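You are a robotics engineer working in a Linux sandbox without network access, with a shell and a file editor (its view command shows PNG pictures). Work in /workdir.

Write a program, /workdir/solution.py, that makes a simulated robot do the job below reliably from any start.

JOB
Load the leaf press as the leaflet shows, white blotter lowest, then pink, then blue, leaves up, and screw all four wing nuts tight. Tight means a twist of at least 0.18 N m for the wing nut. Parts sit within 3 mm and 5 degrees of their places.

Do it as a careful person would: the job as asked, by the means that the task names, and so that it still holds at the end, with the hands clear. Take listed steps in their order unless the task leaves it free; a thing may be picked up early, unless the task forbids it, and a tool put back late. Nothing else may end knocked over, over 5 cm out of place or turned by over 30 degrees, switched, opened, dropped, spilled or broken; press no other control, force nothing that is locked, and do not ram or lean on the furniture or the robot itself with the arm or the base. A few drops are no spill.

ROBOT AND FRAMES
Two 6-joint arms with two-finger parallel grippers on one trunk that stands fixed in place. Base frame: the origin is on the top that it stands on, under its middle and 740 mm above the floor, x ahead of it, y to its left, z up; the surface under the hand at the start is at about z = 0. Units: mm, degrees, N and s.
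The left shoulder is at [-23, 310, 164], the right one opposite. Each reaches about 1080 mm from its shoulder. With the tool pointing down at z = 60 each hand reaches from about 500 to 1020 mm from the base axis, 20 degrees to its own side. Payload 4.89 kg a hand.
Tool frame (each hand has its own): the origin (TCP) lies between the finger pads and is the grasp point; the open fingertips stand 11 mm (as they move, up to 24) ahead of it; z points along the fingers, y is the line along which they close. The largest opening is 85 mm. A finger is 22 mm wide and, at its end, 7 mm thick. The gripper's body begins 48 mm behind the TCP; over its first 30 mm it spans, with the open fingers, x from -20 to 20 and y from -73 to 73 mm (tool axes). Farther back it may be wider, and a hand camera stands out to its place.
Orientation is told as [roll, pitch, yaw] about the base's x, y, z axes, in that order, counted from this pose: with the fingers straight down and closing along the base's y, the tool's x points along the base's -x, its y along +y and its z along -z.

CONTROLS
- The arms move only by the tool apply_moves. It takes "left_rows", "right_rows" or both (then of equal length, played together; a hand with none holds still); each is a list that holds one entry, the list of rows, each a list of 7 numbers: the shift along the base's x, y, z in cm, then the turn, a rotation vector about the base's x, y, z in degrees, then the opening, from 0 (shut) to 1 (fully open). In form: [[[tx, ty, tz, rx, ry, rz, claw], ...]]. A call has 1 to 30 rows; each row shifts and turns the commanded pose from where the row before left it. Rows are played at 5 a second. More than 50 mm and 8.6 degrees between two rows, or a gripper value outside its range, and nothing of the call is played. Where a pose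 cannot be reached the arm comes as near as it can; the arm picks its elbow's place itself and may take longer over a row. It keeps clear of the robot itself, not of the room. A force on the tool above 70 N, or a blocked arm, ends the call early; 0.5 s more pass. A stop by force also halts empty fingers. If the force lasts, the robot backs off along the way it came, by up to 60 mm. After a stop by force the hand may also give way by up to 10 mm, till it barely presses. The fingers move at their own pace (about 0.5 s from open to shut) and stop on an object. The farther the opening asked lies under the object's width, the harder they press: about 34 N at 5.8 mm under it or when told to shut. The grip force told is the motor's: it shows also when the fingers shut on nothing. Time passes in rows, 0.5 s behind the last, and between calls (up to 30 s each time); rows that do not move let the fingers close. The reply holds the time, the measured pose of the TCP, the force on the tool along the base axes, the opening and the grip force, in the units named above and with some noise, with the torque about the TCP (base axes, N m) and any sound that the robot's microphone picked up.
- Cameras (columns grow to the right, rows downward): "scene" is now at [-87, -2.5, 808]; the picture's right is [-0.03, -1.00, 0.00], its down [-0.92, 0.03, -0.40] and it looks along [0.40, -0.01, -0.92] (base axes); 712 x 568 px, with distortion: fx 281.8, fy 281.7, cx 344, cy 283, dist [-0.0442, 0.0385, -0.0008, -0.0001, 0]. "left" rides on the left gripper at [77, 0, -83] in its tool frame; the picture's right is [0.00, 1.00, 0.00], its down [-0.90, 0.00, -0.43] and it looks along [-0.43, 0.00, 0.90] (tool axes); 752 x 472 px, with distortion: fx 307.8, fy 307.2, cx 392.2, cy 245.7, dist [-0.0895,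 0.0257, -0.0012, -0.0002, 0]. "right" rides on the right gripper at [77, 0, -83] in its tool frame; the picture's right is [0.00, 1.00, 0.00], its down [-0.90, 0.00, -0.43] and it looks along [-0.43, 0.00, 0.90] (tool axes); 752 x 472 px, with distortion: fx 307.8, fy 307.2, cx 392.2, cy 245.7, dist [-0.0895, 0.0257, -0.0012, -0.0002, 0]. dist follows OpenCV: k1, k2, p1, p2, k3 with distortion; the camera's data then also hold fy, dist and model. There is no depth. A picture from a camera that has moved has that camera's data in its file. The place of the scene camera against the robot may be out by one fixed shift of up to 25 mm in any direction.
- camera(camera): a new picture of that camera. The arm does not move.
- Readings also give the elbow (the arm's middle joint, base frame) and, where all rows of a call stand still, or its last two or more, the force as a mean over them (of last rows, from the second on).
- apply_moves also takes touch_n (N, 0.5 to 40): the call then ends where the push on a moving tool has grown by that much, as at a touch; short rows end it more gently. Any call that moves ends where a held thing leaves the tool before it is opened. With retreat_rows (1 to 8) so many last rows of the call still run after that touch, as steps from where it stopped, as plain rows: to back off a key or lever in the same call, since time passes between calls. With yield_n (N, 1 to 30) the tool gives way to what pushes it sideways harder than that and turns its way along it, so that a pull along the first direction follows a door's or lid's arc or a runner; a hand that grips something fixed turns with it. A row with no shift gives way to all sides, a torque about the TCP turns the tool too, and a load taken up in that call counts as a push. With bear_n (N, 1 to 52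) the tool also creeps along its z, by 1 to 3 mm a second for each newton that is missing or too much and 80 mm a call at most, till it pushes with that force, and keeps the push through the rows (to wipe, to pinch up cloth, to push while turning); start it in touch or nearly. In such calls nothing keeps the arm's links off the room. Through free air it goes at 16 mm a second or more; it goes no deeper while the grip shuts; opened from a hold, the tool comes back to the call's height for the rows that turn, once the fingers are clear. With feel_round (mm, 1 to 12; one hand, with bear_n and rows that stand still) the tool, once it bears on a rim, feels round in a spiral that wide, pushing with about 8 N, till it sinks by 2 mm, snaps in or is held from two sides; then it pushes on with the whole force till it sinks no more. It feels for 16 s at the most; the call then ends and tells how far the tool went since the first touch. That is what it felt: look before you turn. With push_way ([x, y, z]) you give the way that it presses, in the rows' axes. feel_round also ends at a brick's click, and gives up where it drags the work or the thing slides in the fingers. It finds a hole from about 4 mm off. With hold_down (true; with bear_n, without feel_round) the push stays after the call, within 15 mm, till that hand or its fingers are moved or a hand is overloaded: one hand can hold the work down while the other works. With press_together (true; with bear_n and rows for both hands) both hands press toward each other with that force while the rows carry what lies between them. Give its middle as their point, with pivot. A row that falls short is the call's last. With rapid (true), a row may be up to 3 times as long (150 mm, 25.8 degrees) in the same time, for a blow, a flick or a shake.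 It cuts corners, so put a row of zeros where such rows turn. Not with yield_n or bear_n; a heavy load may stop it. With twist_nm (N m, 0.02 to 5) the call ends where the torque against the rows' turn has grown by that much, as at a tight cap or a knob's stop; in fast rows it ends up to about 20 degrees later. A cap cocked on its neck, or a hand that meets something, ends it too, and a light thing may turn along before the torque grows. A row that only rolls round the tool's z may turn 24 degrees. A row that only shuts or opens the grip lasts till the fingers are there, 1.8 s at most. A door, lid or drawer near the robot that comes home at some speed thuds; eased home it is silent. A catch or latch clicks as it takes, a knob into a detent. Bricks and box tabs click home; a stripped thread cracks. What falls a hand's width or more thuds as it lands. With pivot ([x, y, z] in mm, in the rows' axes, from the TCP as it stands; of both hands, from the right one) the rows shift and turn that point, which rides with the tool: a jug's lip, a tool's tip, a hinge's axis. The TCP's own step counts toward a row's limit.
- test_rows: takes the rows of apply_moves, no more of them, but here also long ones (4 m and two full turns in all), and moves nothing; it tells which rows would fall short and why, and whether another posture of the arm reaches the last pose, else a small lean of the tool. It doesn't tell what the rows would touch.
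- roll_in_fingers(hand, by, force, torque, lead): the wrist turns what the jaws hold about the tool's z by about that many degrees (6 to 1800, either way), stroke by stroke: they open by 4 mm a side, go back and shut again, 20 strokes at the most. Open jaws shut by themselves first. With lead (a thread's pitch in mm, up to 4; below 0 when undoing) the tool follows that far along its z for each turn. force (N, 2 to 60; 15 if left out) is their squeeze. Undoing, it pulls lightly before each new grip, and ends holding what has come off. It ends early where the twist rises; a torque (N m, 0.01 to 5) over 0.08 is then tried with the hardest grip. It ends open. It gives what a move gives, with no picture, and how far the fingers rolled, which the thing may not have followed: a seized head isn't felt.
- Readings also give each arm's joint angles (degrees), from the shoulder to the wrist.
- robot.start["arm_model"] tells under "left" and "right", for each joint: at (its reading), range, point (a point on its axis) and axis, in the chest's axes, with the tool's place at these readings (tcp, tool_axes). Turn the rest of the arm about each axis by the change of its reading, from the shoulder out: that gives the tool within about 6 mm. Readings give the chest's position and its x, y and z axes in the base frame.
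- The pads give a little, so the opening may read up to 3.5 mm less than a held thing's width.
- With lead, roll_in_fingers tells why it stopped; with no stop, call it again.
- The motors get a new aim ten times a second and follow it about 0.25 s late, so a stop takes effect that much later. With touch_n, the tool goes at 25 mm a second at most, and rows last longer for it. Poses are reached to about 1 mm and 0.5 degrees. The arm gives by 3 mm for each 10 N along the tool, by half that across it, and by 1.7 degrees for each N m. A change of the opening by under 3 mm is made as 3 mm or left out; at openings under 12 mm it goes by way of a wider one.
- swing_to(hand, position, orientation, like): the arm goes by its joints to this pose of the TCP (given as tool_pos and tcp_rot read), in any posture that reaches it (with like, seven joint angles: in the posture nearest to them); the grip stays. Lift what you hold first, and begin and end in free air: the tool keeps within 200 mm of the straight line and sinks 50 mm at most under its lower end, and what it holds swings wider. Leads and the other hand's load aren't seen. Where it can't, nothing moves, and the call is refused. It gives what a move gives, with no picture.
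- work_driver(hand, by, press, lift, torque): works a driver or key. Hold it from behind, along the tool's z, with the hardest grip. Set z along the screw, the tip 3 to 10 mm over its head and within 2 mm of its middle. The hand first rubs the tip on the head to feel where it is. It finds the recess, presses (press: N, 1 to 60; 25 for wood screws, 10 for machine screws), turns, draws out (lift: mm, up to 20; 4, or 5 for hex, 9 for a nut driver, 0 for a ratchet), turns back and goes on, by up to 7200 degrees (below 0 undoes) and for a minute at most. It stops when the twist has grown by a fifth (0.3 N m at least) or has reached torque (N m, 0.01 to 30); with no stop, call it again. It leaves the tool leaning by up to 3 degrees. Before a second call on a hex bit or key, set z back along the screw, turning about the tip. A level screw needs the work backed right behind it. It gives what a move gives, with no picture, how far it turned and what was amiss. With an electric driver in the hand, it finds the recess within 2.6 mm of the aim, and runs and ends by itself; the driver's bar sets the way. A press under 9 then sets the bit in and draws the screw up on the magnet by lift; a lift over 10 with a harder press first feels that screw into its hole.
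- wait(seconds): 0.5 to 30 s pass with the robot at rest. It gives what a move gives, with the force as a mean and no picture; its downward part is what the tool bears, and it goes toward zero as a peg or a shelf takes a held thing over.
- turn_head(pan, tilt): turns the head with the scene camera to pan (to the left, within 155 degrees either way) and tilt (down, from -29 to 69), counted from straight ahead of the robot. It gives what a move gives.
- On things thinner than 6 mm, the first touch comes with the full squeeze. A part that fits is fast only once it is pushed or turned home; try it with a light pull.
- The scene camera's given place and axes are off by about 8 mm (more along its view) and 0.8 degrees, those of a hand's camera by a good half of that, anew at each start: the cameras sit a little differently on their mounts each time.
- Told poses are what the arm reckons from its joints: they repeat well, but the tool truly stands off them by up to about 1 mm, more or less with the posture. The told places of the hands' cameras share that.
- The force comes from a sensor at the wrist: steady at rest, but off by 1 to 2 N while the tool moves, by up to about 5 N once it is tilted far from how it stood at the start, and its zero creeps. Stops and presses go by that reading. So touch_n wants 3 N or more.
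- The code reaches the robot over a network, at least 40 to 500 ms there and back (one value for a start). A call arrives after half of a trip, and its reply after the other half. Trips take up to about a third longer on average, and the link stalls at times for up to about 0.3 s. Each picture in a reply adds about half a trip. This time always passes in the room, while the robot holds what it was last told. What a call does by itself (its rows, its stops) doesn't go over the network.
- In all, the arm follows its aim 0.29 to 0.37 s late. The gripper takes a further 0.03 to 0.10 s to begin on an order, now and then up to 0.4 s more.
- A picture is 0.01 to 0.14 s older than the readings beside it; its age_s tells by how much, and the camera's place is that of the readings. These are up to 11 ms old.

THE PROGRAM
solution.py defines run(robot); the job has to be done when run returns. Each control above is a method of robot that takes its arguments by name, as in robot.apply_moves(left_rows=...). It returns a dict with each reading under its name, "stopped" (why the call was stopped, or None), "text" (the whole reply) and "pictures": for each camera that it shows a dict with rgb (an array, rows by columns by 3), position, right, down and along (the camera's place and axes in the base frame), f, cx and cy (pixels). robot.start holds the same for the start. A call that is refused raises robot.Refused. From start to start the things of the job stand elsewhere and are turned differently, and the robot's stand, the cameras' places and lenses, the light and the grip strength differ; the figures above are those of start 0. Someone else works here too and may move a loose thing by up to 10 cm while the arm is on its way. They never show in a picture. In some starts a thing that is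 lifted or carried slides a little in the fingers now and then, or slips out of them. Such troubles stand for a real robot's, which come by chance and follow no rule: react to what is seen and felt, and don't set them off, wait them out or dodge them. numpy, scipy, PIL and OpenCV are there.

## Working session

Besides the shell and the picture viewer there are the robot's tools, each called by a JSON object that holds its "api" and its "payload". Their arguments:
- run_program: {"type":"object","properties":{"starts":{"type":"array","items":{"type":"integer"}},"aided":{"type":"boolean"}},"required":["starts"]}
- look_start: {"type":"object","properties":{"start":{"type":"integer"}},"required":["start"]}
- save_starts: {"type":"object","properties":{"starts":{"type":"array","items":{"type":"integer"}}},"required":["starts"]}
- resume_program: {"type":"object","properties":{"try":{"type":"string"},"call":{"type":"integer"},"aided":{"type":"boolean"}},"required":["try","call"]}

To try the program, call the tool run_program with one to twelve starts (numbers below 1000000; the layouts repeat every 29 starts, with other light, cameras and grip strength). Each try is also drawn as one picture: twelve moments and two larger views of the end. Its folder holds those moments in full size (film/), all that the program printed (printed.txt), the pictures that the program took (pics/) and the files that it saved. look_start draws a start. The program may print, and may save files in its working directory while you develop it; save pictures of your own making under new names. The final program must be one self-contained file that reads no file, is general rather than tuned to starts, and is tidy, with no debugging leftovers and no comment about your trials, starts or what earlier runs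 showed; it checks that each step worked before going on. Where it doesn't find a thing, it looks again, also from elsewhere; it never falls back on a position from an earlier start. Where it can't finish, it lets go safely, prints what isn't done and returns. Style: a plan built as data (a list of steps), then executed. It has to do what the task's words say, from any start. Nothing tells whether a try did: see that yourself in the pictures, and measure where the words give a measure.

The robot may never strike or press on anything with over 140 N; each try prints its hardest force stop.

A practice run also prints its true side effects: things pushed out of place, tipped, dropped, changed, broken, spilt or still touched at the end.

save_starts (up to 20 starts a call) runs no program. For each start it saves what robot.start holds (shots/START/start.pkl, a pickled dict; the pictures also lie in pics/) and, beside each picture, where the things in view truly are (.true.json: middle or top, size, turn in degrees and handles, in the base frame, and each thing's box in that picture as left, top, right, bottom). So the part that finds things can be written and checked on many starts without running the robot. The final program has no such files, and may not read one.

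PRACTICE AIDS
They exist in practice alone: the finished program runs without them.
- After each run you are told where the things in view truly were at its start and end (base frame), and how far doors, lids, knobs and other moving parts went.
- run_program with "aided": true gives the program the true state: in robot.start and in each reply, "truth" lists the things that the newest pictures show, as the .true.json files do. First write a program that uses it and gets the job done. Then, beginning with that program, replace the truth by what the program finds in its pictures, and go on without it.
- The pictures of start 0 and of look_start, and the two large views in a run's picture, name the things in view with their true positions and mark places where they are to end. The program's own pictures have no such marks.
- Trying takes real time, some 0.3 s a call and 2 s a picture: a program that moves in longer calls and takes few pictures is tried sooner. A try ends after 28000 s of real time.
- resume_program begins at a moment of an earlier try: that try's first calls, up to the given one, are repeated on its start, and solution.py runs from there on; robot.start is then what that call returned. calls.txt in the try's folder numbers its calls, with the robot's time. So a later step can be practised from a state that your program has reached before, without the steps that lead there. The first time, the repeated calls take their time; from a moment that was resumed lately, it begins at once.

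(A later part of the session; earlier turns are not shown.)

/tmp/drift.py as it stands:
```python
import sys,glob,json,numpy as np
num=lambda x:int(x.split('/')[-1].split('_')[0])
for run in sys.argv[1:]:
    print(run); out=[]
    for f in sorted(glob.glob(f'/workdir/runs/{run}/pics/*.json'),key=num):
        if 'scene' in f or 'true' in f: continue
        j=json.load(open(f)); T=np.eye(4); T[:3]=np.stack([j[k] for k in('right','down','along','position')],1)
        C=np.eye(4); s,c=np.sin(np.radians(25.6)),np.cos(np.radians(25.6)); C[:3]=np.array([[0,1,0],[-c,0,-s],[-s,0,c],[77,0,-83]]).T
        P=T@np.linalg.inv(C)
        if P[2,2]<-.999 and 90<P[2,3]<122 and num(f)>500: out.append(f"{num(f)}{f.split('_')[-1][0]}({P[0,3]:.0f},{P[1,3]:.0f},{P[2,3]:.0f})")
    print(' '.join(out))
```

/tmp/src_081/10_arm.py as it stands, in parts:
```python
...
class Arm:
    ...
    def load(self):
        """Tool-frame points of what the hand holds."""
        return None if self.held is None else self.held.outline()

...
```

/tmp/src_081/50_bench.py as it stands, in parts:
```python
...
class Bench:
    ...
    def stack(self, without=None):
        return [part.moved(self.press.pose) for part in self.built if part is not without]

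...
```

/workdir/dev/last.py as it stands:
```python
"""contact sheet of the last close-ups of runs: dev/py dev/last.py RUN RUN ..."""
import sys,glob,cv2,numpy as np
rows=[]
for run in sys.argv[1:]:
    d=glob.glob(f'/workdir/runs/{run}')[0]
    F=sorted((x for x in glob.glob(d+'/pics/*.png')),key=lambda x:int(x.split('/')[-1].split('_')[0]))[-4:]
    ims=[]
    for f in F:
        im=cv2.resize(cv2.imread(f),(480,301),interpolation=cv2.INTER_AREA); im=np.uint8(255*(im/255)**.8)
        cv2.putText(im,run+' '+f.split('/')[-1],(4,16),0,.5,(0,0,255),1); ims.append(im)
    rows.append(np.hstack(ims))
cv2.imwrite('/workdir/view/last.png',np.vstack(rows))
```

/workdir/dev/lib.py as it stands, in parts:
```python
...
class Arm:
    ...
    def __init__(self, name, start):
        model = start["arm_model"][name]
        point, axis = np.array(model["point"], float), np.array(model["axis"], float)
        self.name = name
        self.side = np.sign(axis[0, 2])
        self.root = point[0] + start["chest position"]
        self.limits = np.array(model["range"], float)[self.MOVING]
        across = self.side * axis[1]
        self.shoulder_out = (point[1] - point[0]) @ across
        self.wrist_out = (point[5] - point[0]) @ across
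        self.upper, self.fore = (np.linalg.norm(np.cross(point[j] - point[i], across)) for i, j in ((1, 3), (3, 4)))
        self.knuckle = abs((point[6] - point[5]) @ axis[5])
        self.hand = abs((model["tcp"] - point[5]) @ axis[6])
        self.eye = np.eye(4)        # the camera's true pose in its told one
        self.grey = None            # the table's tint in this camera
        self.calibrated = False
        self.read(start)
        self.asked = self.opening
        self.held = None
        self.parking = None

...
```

View /workdir/view/last.png

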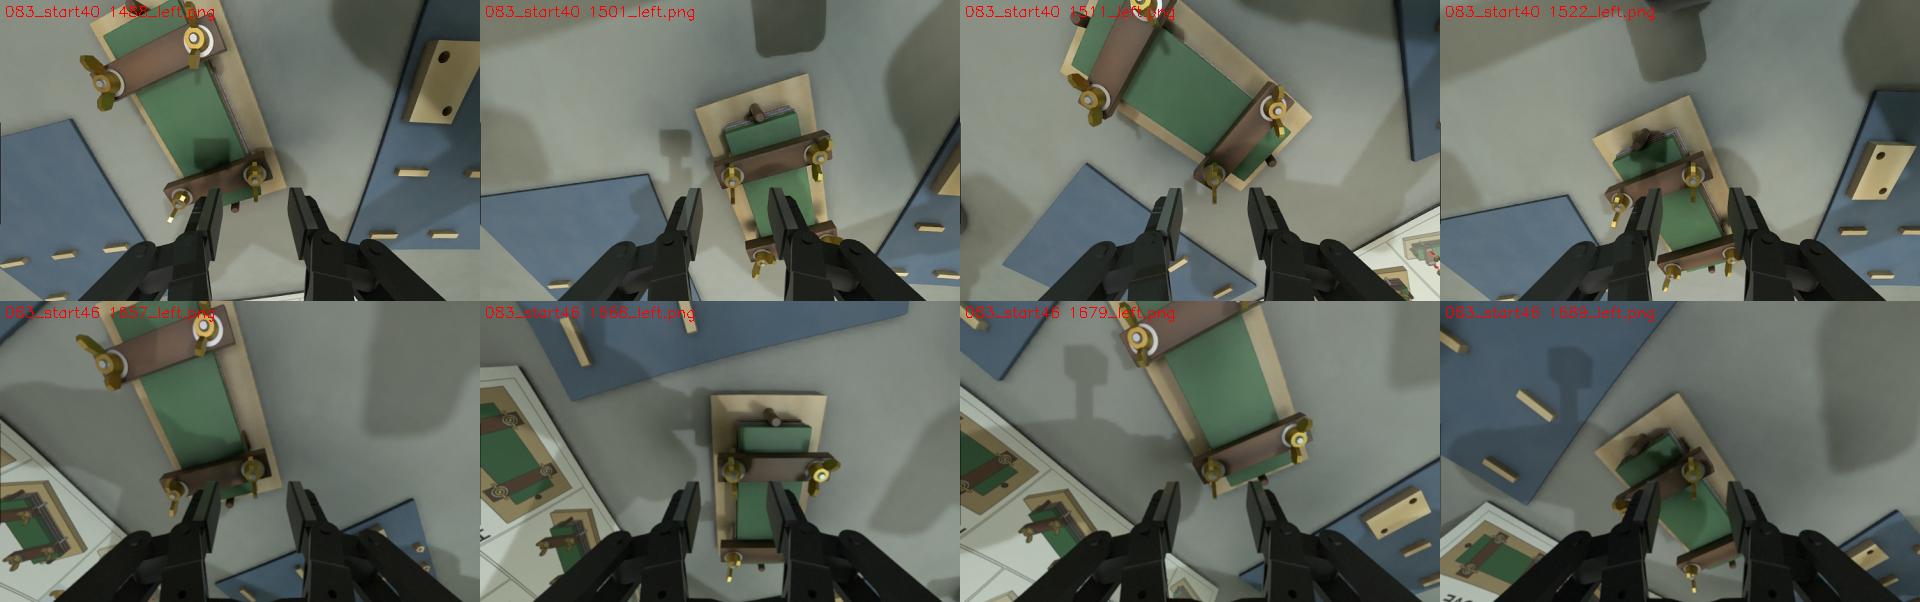

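```bash
cd /workdir && cat > dev/zoom.py <<'EOF'
"""zoom on the nut under the hand in the last four looks (one per stud): dev/py dev/zoom.py RUN RUN ..."""
import sys,glob,json,cv2,numpy as np
num=lambda x:int(x.split('/')[-1].split('_')[0])
rows=[]
for run in sys.argv[1:]:
    L=[]
    for f in sorted(glob.glob(f'/workdir/runs/{run}/pics/*.json'),key=num)[::-1]:
        j=json.load(open(f)); T=np.eye(4); T[:3]=np.stack([j[k] for k in('right','down','along','position')],1)
        C=np.eye(4); s,c=np.sin(np.radians(25.6)),np.cos(np.radians(25.6)); C[:3]=np.array([[0,1,0],[-c,0,-s],[-s,0,c],[77,0,-83]]).T
        P=T@np.linalg.inv(C)
        if all(np.hypot(*(P[:2,3]-p[:2]))>30 for p,_ in L):
            q=(np.array([*P[:2,3],60])-T[:3,3])@T[:3,:3]; u,v=int(j['cx']+j['f']*q[0]/q[2]),int(j['cy']+j['f']*q[1]/q[2])
            im=cv2.resize(cv2.imread(f[:-4]+'png')[v-45:v+45,u-45:u+45],(360,360),interpolation=cv2.INTER_CUBIC); im=np.uint8(255*(im/255)**.65)
            cv2.putText(im,f'{run} ({P[0,3]:.0f},{P[1,3]:.0f}) z{P[2,3]:.0f}',(4,16),0,.5,(0,0,255),1); L.append((P[:3,3],im))
        if len(L)==4: break
    rows.append(np.hstack([im for _,im in L]))
cv2.imwrite('/workdir/view/zoom.png',np.vstack(rows))
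EOF
dev/py dev/zoom.py 081_start55 082_start37 083_start46
```

```text
(no output)
```

View /workdir/view/zoom.png

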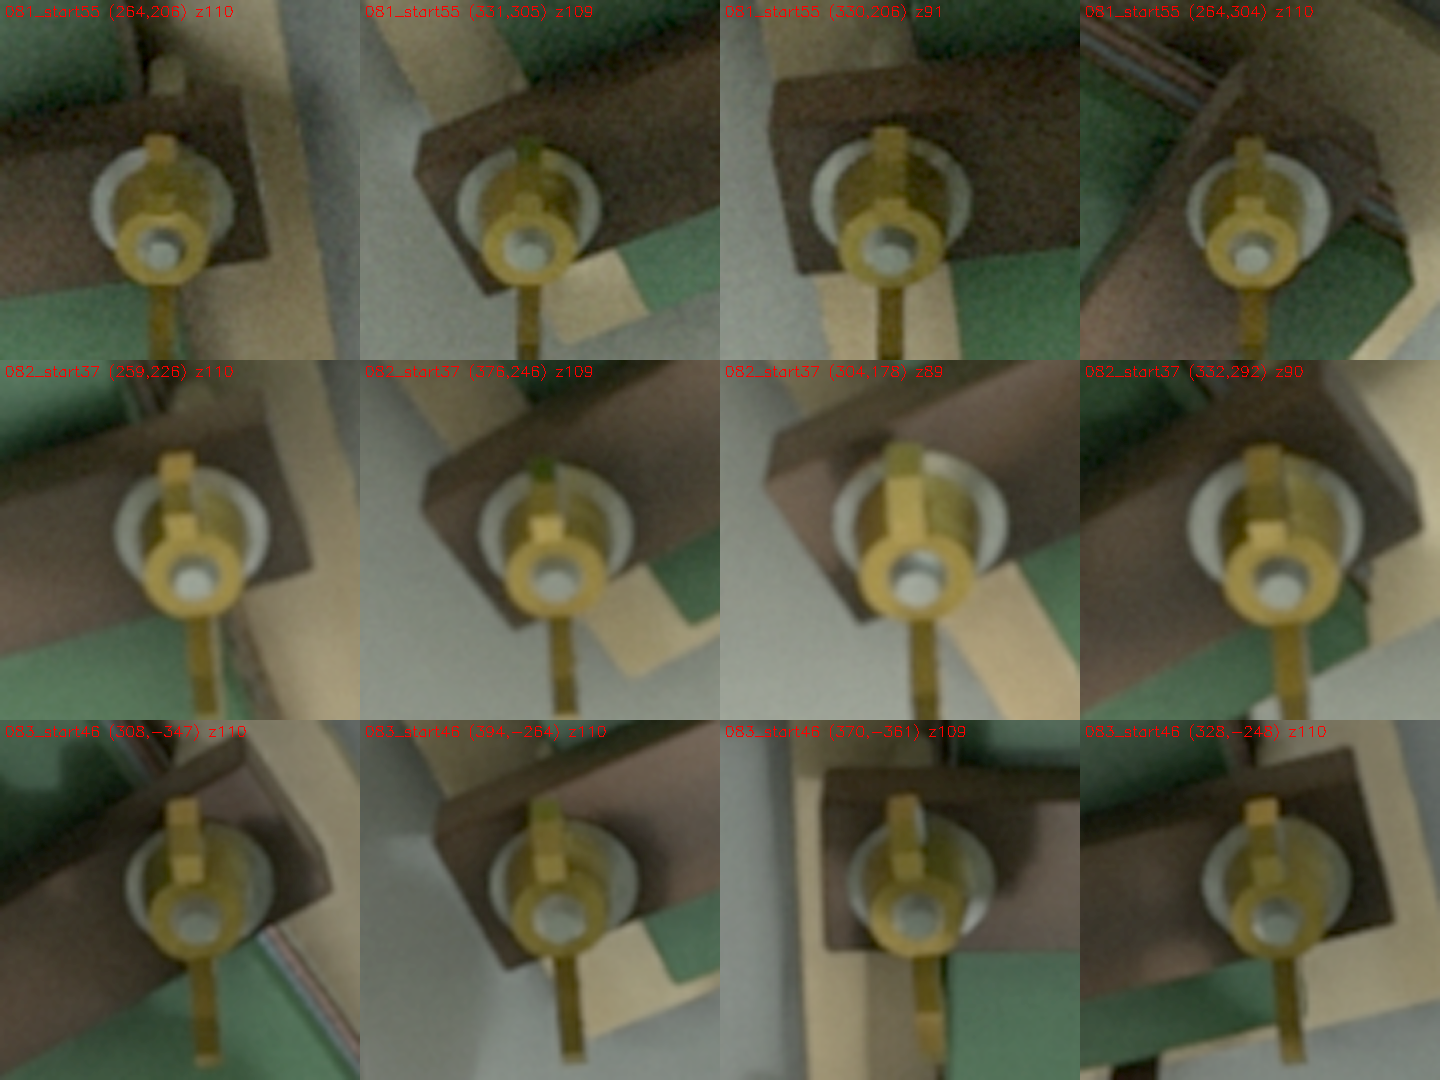

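{"api": "run_program", "payload": {"starts": [59,85]}}

```text
start 59: the program ran to its end; ended at 2627 s after 1600 calls; force stops 0; side effects: none; picture: runs/084_start59/film.png
truly, at the start (base frame, mm): leaf press base middle [306.0, 272.0, 34.0], turned 130.0 degrees; end stop middle [282.0, 477.0, 29.0], turned -90.0 degrees; ivy blotter middle [400.0, 475.0, 16.0], turned 0.0 degrees; drying card middle [425.0, -158.0, 16.0], turned 0.0 degrees; fern blotter middle [401.0, 651.0, 16.0], turned 0.0 degrees; drying card middle [425.0, 18.0, 16.0], turned 0.0 degrees; willow blotter middle [400.0, 563.0, 16.0], turned 0.0 degrees; drying card middle [425.0, -70.0, 16.0], turned 0.0 degrees; pressing plate middle [258.0, 606.0, 19.0], turned -90.0 degrees; clamp batten middle [301.0, -6.0, 12.0], turned -90.0 degrees; clamp batten middle [183.0, -56.0, 9.0], turned 103.0 degrees; wide washer middle [191.0, 669.0, 15.0], turned -90.0 degrees; wide washer middle [190.0, 619.0, 15.0], turned -90.0 degrees; wide washer middle [190.0, 569.0, 15.0], turned -90.0 degrees; wide washer middle [190.0, 519.0, 15.0], turned -90.0 degrees; wing nut middle [67.0, -53.0, 7.0], turned 173.0 degrees
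truly, at the end (base frame, mm): leaf press base middle [319.0, 283.0, 34.0], turned 130.0 degrees; end stop middle [374.0, 217.0, 25.0], turned 96.0 degrees; end stop middle [264.0, 349.0, 25.0], turned -139.0 degrees; ivy blotter middle [319.0, 283.0, 15.0], turned 130.0 degrees; drying card middle [319.0, 282.0, 33.0], turned 130.0 degrees; fern blotter middle [320.0, 282.0, 22.0], turned 130.0 degrees; drying card middle [320.0, 283.0, 19.0], turned 130.0 degrees; willow blotter middle [319.0, 282.0, 29.0], turned 130.0 degrees; drying card middle [320.0, 282.0, 26.0], turned 130.0 degrees; pressing plate middle [319.0, 283.0, 39.0], turned -50.0 degrees; clamp batten middle [286.0, 321.0, 49.0], turned 39.0 degrees; clamp batten middle [351.0, 245.0, 49.0], turned -140.0 degrees; wide washer middle [326.0, 224.0, 56.0], turned 142.0 degrees; wide washer middle [376.0, 266.0, 56.0], turned 137.0 degrees; wide washer middle [261.0, 299.0, 56.0], turned 139.0 degrees; wing nut middle [376.0, 266.0, 66.0], turned 104.0 degrees
Trying again: the left camera has no view of the press
Trying again: the clamp batten is not where it was
Trying again: the wing nut slipped out of the right hand
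Trying again: the wing nut slipped out of the left hand
Trying again: the wing nut slipped out of the left hand
The press is loaded and its wing nuts are tight.

start 85: the program ran to its end; ended at 2909 s after 1763 calls; force stops 0; side effects: none; picture: runs/084_start85/film.png
truly, at the start (base frame, mm): leaf press base middle [221.0, 14.0, 34.0], turned -18.0 degrees; end stop middle [301.0, 257.0, 29.0], turned -87.0 degrees; end stop middle [259.0, 230.0, 29.0], turned -87.0 degrees; ivy blotter middle [419.0, 261.0, 16.0], turned 3.0 degrees; drying card middle [434.0, -361.0, 16.0], turned 2.0 degrees; fern blotter middle [410.0, 437.0, 16.0], turned 3.0 degrees; drying card middle [429.0, -185.0, 16.0], turned 2.0 degrees; willow blotter middle [415.0, 349.0, 16.0], turned 3.0 degrees; drying card middle [431.0, -273.0, 16.0], turned 2.0 degrees; pressing plate middle [270.0, 383.0, 19.0], turned -87.0 degrees; clamp batten middle [294.0, -266.0, 12.0], turned 85.0 degrees; clamp batten middle [68.0, -218.0, 6.0], turned 57.0 degrees; wide washer middle [205.0, 343.0, 15.0], turned -87.0 degrees; wide washer middle [207.0, 293.0, 15.0], turned -87.0 degrees; wing nut middle [166.0, -266.0, 7.0], turned 34.0 degrees; wing nut middle [285.0, -191.0, 13.0], turned 32.0 degrees
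truly, at the end (base frame, mm): leaf press base middle [235.0, 29.0, 34.0], turned -28.0 degrees; end stop middle [159.0, 70.0, 25.0], turned 121.0 degrees; drying card middle [234.0, 29.0, 19.0], turned 151.0 degrees; drying card middle [234.0, 30.0, 26.0], turned 152.0 degrees; pressing plate middle [235.0, 28.0, 39.0], turned -28.0 degrees; clamp batten middle [279.0, 6.0, 49.0], turned -118.0 degrees; clamp batten middle [191.0, 53.0, 49.0], turned -119.0 degrees; wing nut middle [206.0, 82.0, 66.0], turned 110.0 degrees; wing nut middle [294.0, 34.0, 66.0], turned 124.0 degrees; wing nut middle [263.0, -24.0, 66.0], turned 117.0 degrees; wing nut middle [175.0, 23.0, 66.0], turned 123.0 degrees
Trying again: the washer slipped out of the right hand
Trying again: there is no clear way for the right hand
Trying again: the fingers did not close on the washer
Trying again: the fingers did not close on the washer
Trying again: the fingers did not close on the washer
Trying again: the fingers did not close on the washer
Trying again: the fingers did not close on the washer
Trying again: the washer slipped out of the right hand
Trying again: the fingers did not close on the washer
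Trying again: the wing nut is not where it was
The press is loaded and its wing nuts are tight.
```

```bash
cd /workdir && dev/py dev/last.py 084_start59 084_start85; dev/py dev/zoom.py 084_start59 084_start85; python3 /tmp/drift.py 084_start85
```

```text
084_start85
507r(222,12,106) 906r(94,-109,103) 916r(146,-58,112) 919r(164,-2,107) 927r(185,54,112) 930r(164,-1,106) 936r(164,-1,93) 944r(164,-1,114) 976r(163,-1,96) 1005r(164,-1,95) 1035r(165,-1,93) 1073r(131,-119,104) 1082r(224,-14,111) 1085r(282,30,107) 1089r(281,31,95) 1097r(281,30,114) 1130r(281,30,96) 1162r(282,30,94) 1193r(282,31,93) 1231l(272,-71,105) 1242l(170,8,113) 1245l(188,65,108) 1250l(188,65,94) 1259l(188,65,115) 1289l(189,67,97) 1321l(190,67,96) 1355l(190,67,93) 1551r(215,-21,103) 1561r(203,-71,112) 1564r(262,-30,108) 1573r(283,26,112) 1576r(261,-29,107) 1580r(261,-29,93) 1588r(261,-30,114) 1621r(261,-30,96) 1649r(262,-30,95) 1677r(263,-30,94) 1686r(170,5,109) 1695r(170,4,90) 1706r(285,33,109) 1718r(287,34,111) 1729r(193,69,110) 1751r(263,-24,109) 1763r(260,-27,111) 1775r(169,13,110) 1793r(291,33,110) 1812r(205,80,109) 1822r(263,-26,109)
```

View /workdir/view/last.png

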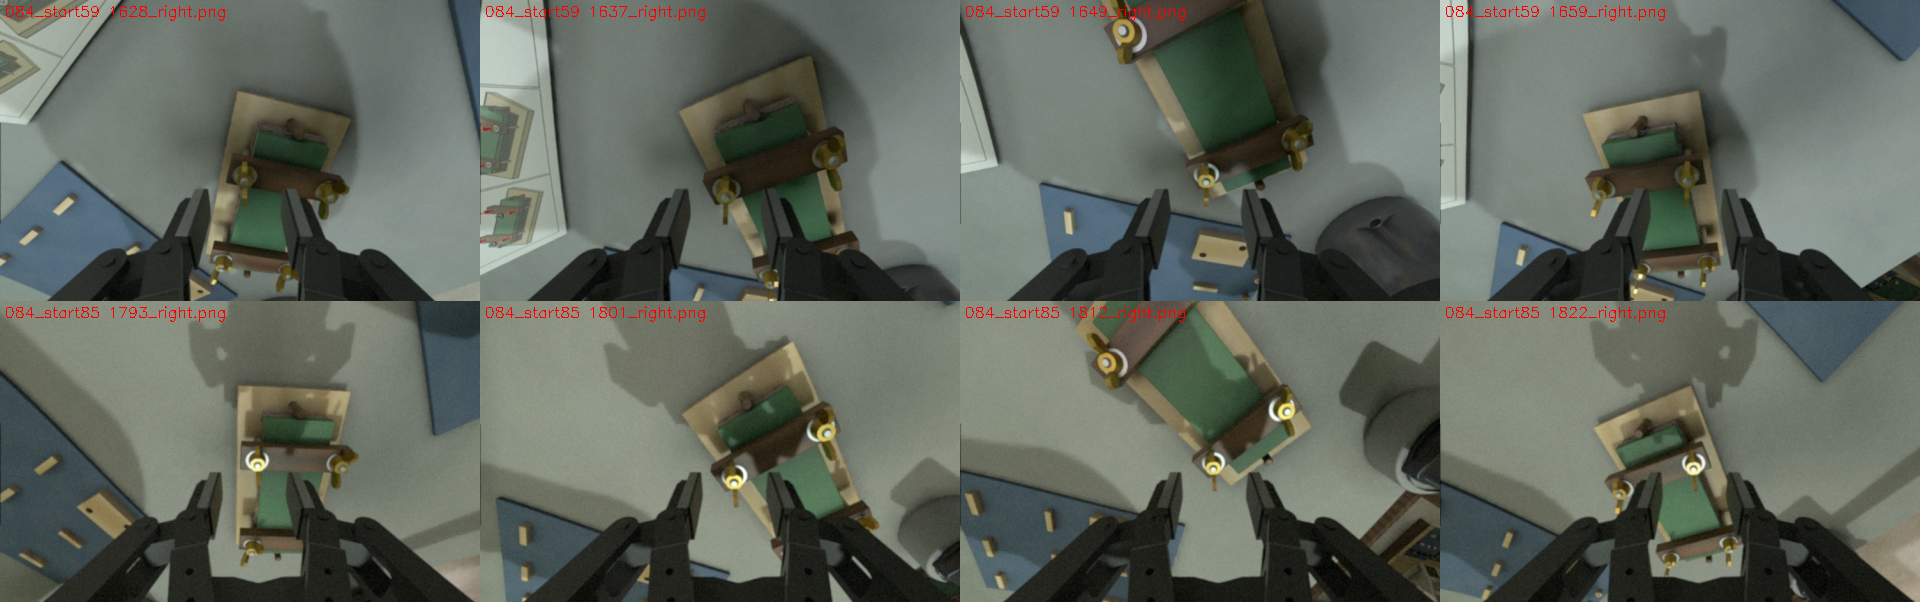

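View /workdir/view/zoom.png

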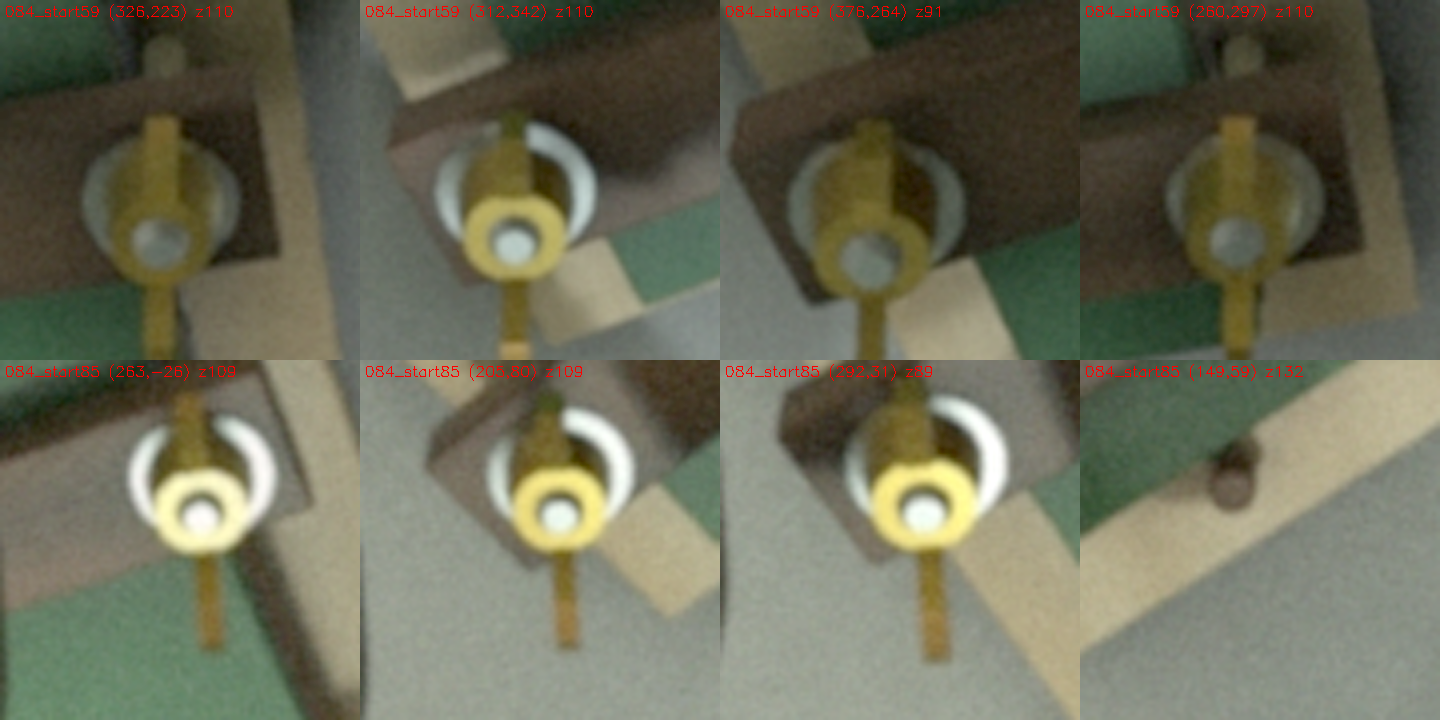

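```bash
cd /workdir && cat dev/cs.py; dev/py dev/cs.py 084_start85 215 36 6
```

```text
"""contact sheet: dev/py dev/cs.py RUN FIRSTCALL COUNT [COLS]"""
import sys,glob,cv2,json,numpy as np
d=glob.glob(f'/workdir/runs/{sys.argv[1]}')[0]; a,n=int(sys.argv[2]),int(sys.argv[3]); cols=int(sys.argv[4]) if len(sys.argv)>4 else 5
num=lambda x:int(x.split('/')[-1].split('_')[0])
F=[f for f in sorted(glob.glob(d+'/pics/*.png'),key=num) if num(f)>=a][:n]
W=1900//cols; H=W*472//752; ims=[]
for f in F:
    j=json.load(open(f[:-3]+'json')); p,al=np.array(j['position']),np.array(j['along']); aim=p-al*p[2]/al[2]
    im=cv2.resize(cv2.imread(f),(W,H),interpolation=cv2.INTER_AREA); im=np.uint8(255*(im/255)**.75)
    cv2.putText(im,f.split('/')[-1][:-4]+' aim %d,%d'%tuple(aim[:2]),(4,14),0,.45,(0,0,255),1); ims.append(im)
ims+=[ims[0]*0]*(-len(ims)%cols)
cv2.imwrite('/workdir/view/a.png',np.vstack([np.hstack(ims[i:i+cols]) for i in range(0,len(ims),cols)]))
```

View /workdir/view/a.png

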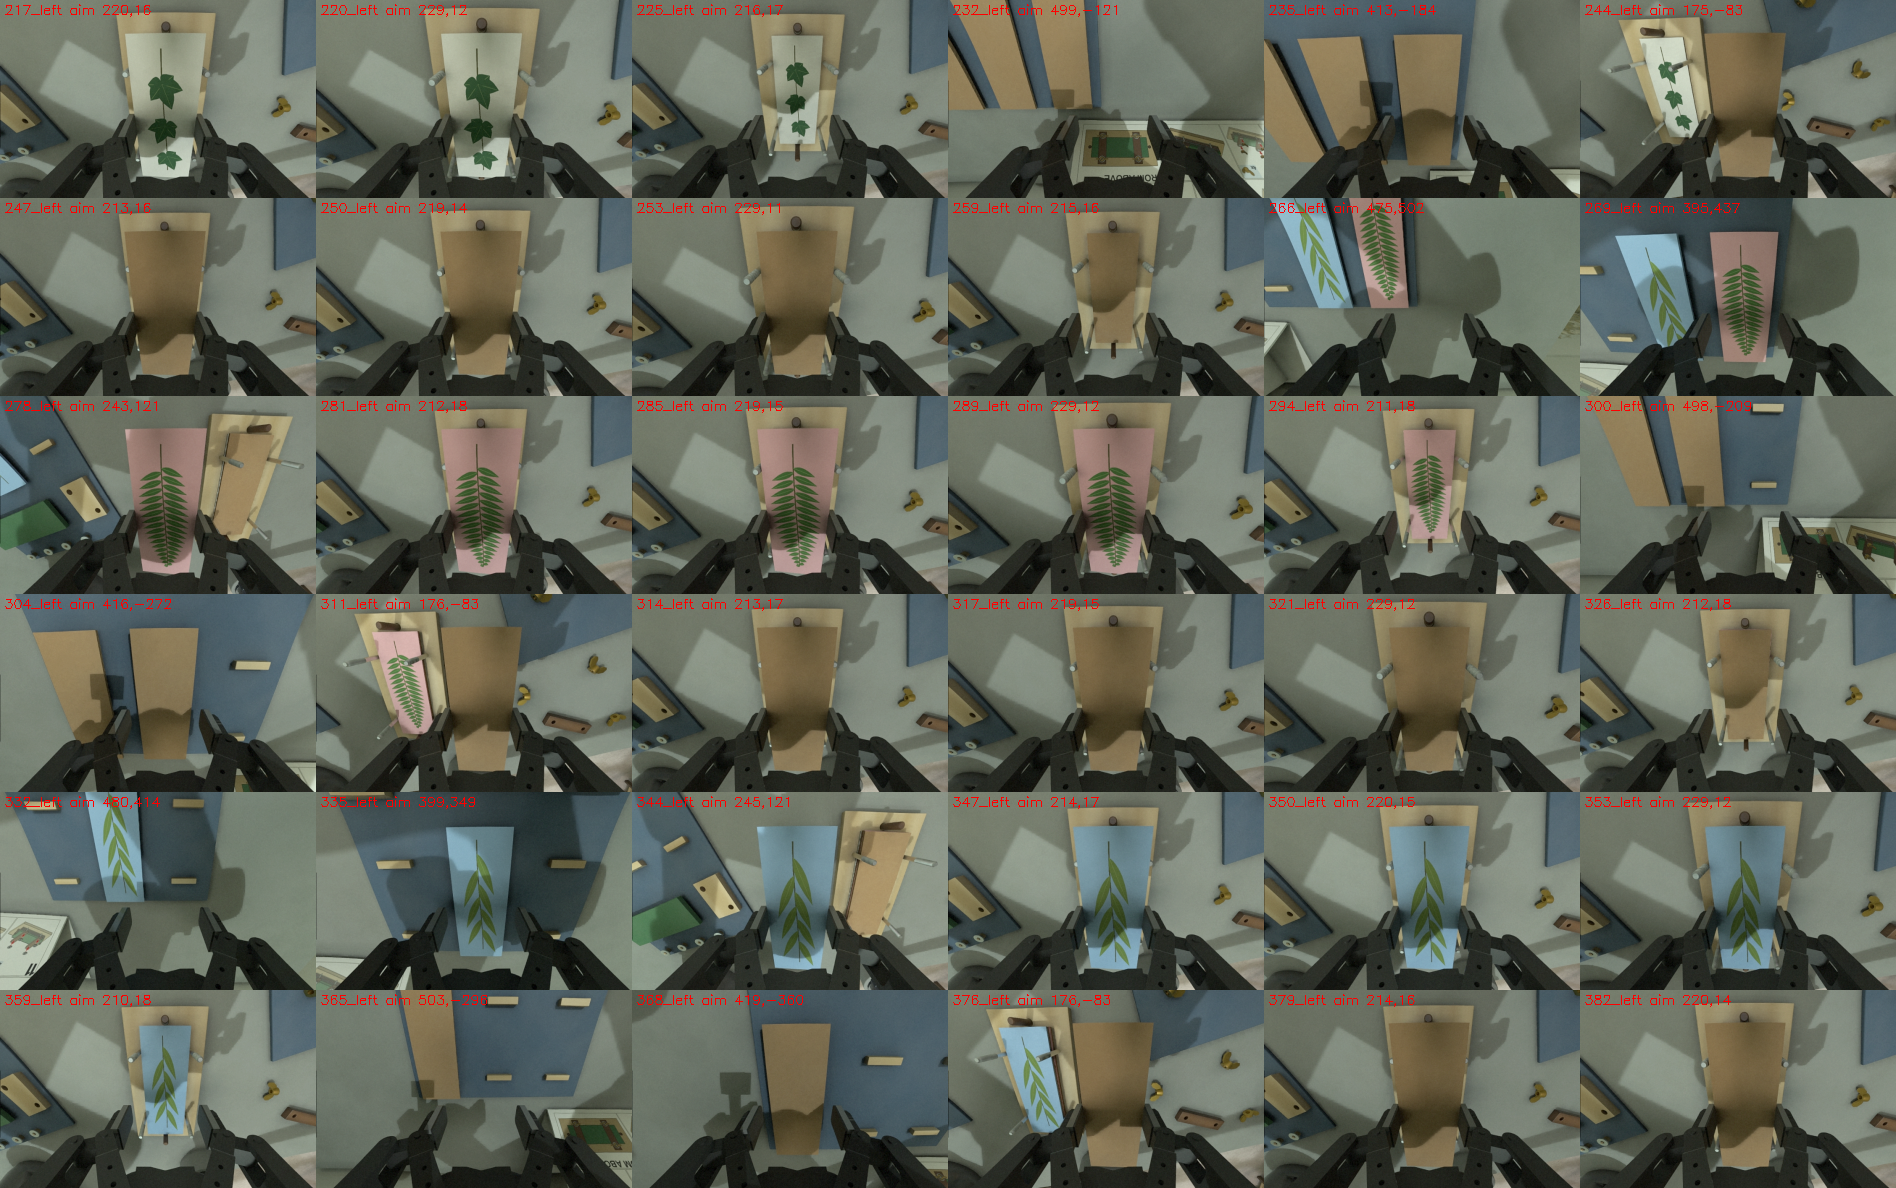

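{"api": "run_program", "payload": {"starts": [73,76]}}

```text
start 73: the program ran to its end; ended at 2830 s after 1613 calls; force stops 0; side effects: none; picture: runs/085_start73/film.png
truly, at the start (base frame, mm): leaf press base middle [295.0, -292.0, 34.0], turned -37.0 degrees; end stop middle [308.0, -39.0, 29.0], turned -83.0 degrees; end stop middle [267.0, -68.0, 29.0], turned -83.0 degrees; ivy blotter middle [425.0, -27.0, 16.0], turned 7.0 degrees; drying card middle [430.0, -673.0, 16.0], turned -1.0 degrees; fern blotter middle [405.0, 147.0, 16.0], turned 7.0 degrees; drying card middle [433.0, -497.0, 16.0], turned -1.0 degrees; willow blotter middle [415.0, 60.0, 16.0], turned 7.0 degrees; drying card middle [432.0, -585.0, 16.0], turned -1.0 degrees; pressing plate middle [269.0, 85.0, 19.0], turned -83.0 degrees; clamp batten middle [270.0, -679.0, 12.0], turned -30.0 degrees; clamp batten middle [130.0, -680.0, 6.0], turned 164.0 degrees; wide washer middle [194.0, 140.0, 15.0], turned -83.0 degrees; wide washer middle [200.0, 90.0, 15.0], turned -83.0 degrees; wide washer middle [206.0, 41.0, 15.0], turned -83.0 degrees; wide washer middle [211.0, -9.0, 15.0], turned -83.0 degrees
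truly, at the end (base frame, mm): leaf press base middle [306.0, -297.0, 34.0], turned -41.0 degrees; end stop middle [371.0, -353.0, 25.0], turned 13.0 degrees; end stop middle [240.0, -241.0, 25.0], turned 53.0 degrees; drying card middle [306.0, -297.0, 33.0], turned 140.0 degrees; drying card middle [305.0, -297.0, 19.0], turned 139.0 degrees; pressing plate middle [306.0, -296.0, 39.0], turned -41.0 degrees; clamp batten middle [269.0, -264.0, 49.0], turned 49.0 degrees; clamp batten middle [342.0, -329.0, 49.0], turned -131.0 degrees; wide washer middle [322.0, -354.0, 56.0], turned 118.0 degrees; wide washer middle [289.0, -240.0, 56.0], turned 146.0 degrees; wide washer middle [365.0, -305.0, 56.0], turned -34.0 degrees; wide washer middle [246.0, -289.0, 56.0], turned -64.0 degrees; wing nut middle [365.0, -304.0, 66.0], turned 99.0 degrees; wing nut middle [246.0, -289.0, 66.0], turned 98.0 degrees; wing nut middle [322.0, -354.0, 66.0], turned -75.0 degrees; wing nut middle [289.0, -239.0, 66.0], turned 114.0 degrees
Trying again: the white blotter slipped out of the left hand
Trying again: the pink blotter slipped out of the right hand
Trying again: the drying card slipped out of the right hand
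Trying again: the right hand fell short
Trying again: the fingers did not close on the wing nut
Trying again: the wing nut slipped out of the left hand
Trying again: the wing nut is not where it was
The press is loaded and its wing nuts are tight.

start 76: the program ran to its end; ended at 3691 s after 1899 calls; force stops 0; side effects: none; picture: runs/085_start76/film.png
truly, at the start (base frame, mm): leaf press base middle [326.0, 259.0, 34.0], turned 133.0 degrees; end stop middle [276.0, 472.0, 29.0], turned -96.0 degrees; end stop middle [230.0, 453.0, 29.0], turned -96.0 degrees; ivy blotter middle [393.0, 457.0, 16.0], turned -6.0 degrees; drying card middle [425.0, -158.0, 16.0], turned 0.0 degrees; fern blotter middle [412.0, 632.0, 16.0], turned -6.0 degrees; drying card middle [425.0, 18.0, 16.0], turned 0.0 degrees; willow blotter middle [403.0, 545.0, 16.0], turned -6.0 degrees; drying card middle [425.0, -70.0, 16.0], turned 0.0 degrees; pressing plate middle [266.0, 602.0, 19.0], turned -96.0 degrees; clamp batten middle [257.0, -210.0, 11.0], turned -57.0 degrees; clamp batten middle [72.0, -101.0, 6.0], turned -62.0 degrees; wide washer middle [205.0, 672.0, 15.0], turned -96.0 degrees; wide washer middle [200.0, 622.0, 15.0], turned -96.0 degrees; wide washer middle [194.0, 572.0, 15.0], turned -96.0 degrees; wide washer middle [189.0, 522.0, 15.0], turned -96.0 degrees
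truly, at the end (base frame, mm): leaf press base middle [328.0, 270.0, 34.0], turned 130.0 degrees; end stop middle [384.0, 205.0, 25.0], turned 29.0 degrees; end stop middle [273.0, 337.0, 25.0], turned -175.0 degrees; ivy blotter middle [328.0, 271.0, 15.0], turned -50.0 degrees; drying card middle [328.0, 271.0, 33.0], turned 130.0 degrees; fern blotter middle [328.0, 271.0, 22.0], turned -50.0 degrees; drying card middle [328.0, 271.0, 19.0], turned 129.0 degrees; willow blotter middle [328.0, 271.0, 29.0], turned -50.0 degrees; drying card middle [328.0, 271.0, 26.0], turned 130.0 degrees; pressing plate middle [328.0, 271.0, 39.0], turned -50.0 degrees; clamp batten middle [359.0, 232.0, 49.0], turned -140.0 degrees; clamp batten middle [296.0, 310.0, 49.0], turned -140.0 degrees; wide washer middle [322.0, 330.0, 56.0], turned 80.0 degrees; wide washer middle [385.0, 253.0, 56.0], turned 129.0 degrees; wide washer middle [335.0, 211.0, 56.0], turned 33.0 degrees; wide washer middle [271.0, 287.0, 56.0], turned 106.0 degrees
Trying again: the white blotter is not where it was
Trying again: the fingers did not close on the washer
Trying again: the washer slipped out of the left hand
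Trying again: the fingers did not close on the washer
Trying again: the fingers did not close on the washer
Trying again: the washer slipped out of the left hand
Trying again: the washer slipped out of the left hand
Trying again: the fingers did not close on the washer
Trying again: the fingers did not close on the washer
Trying again: the wing nut slipped out of the left hand
Trying again: the wing nut is not where it was
The press is loaded and its wing nuts are tight.
```

```bash
cd /workdir; dev/py dev/last.py 085_start73 085_start76; dev/py dev/zoom.py 085_start73 085_start76; dev/py dev/cs.py 085_start73 190 80 8
```

```text
(no output)
```

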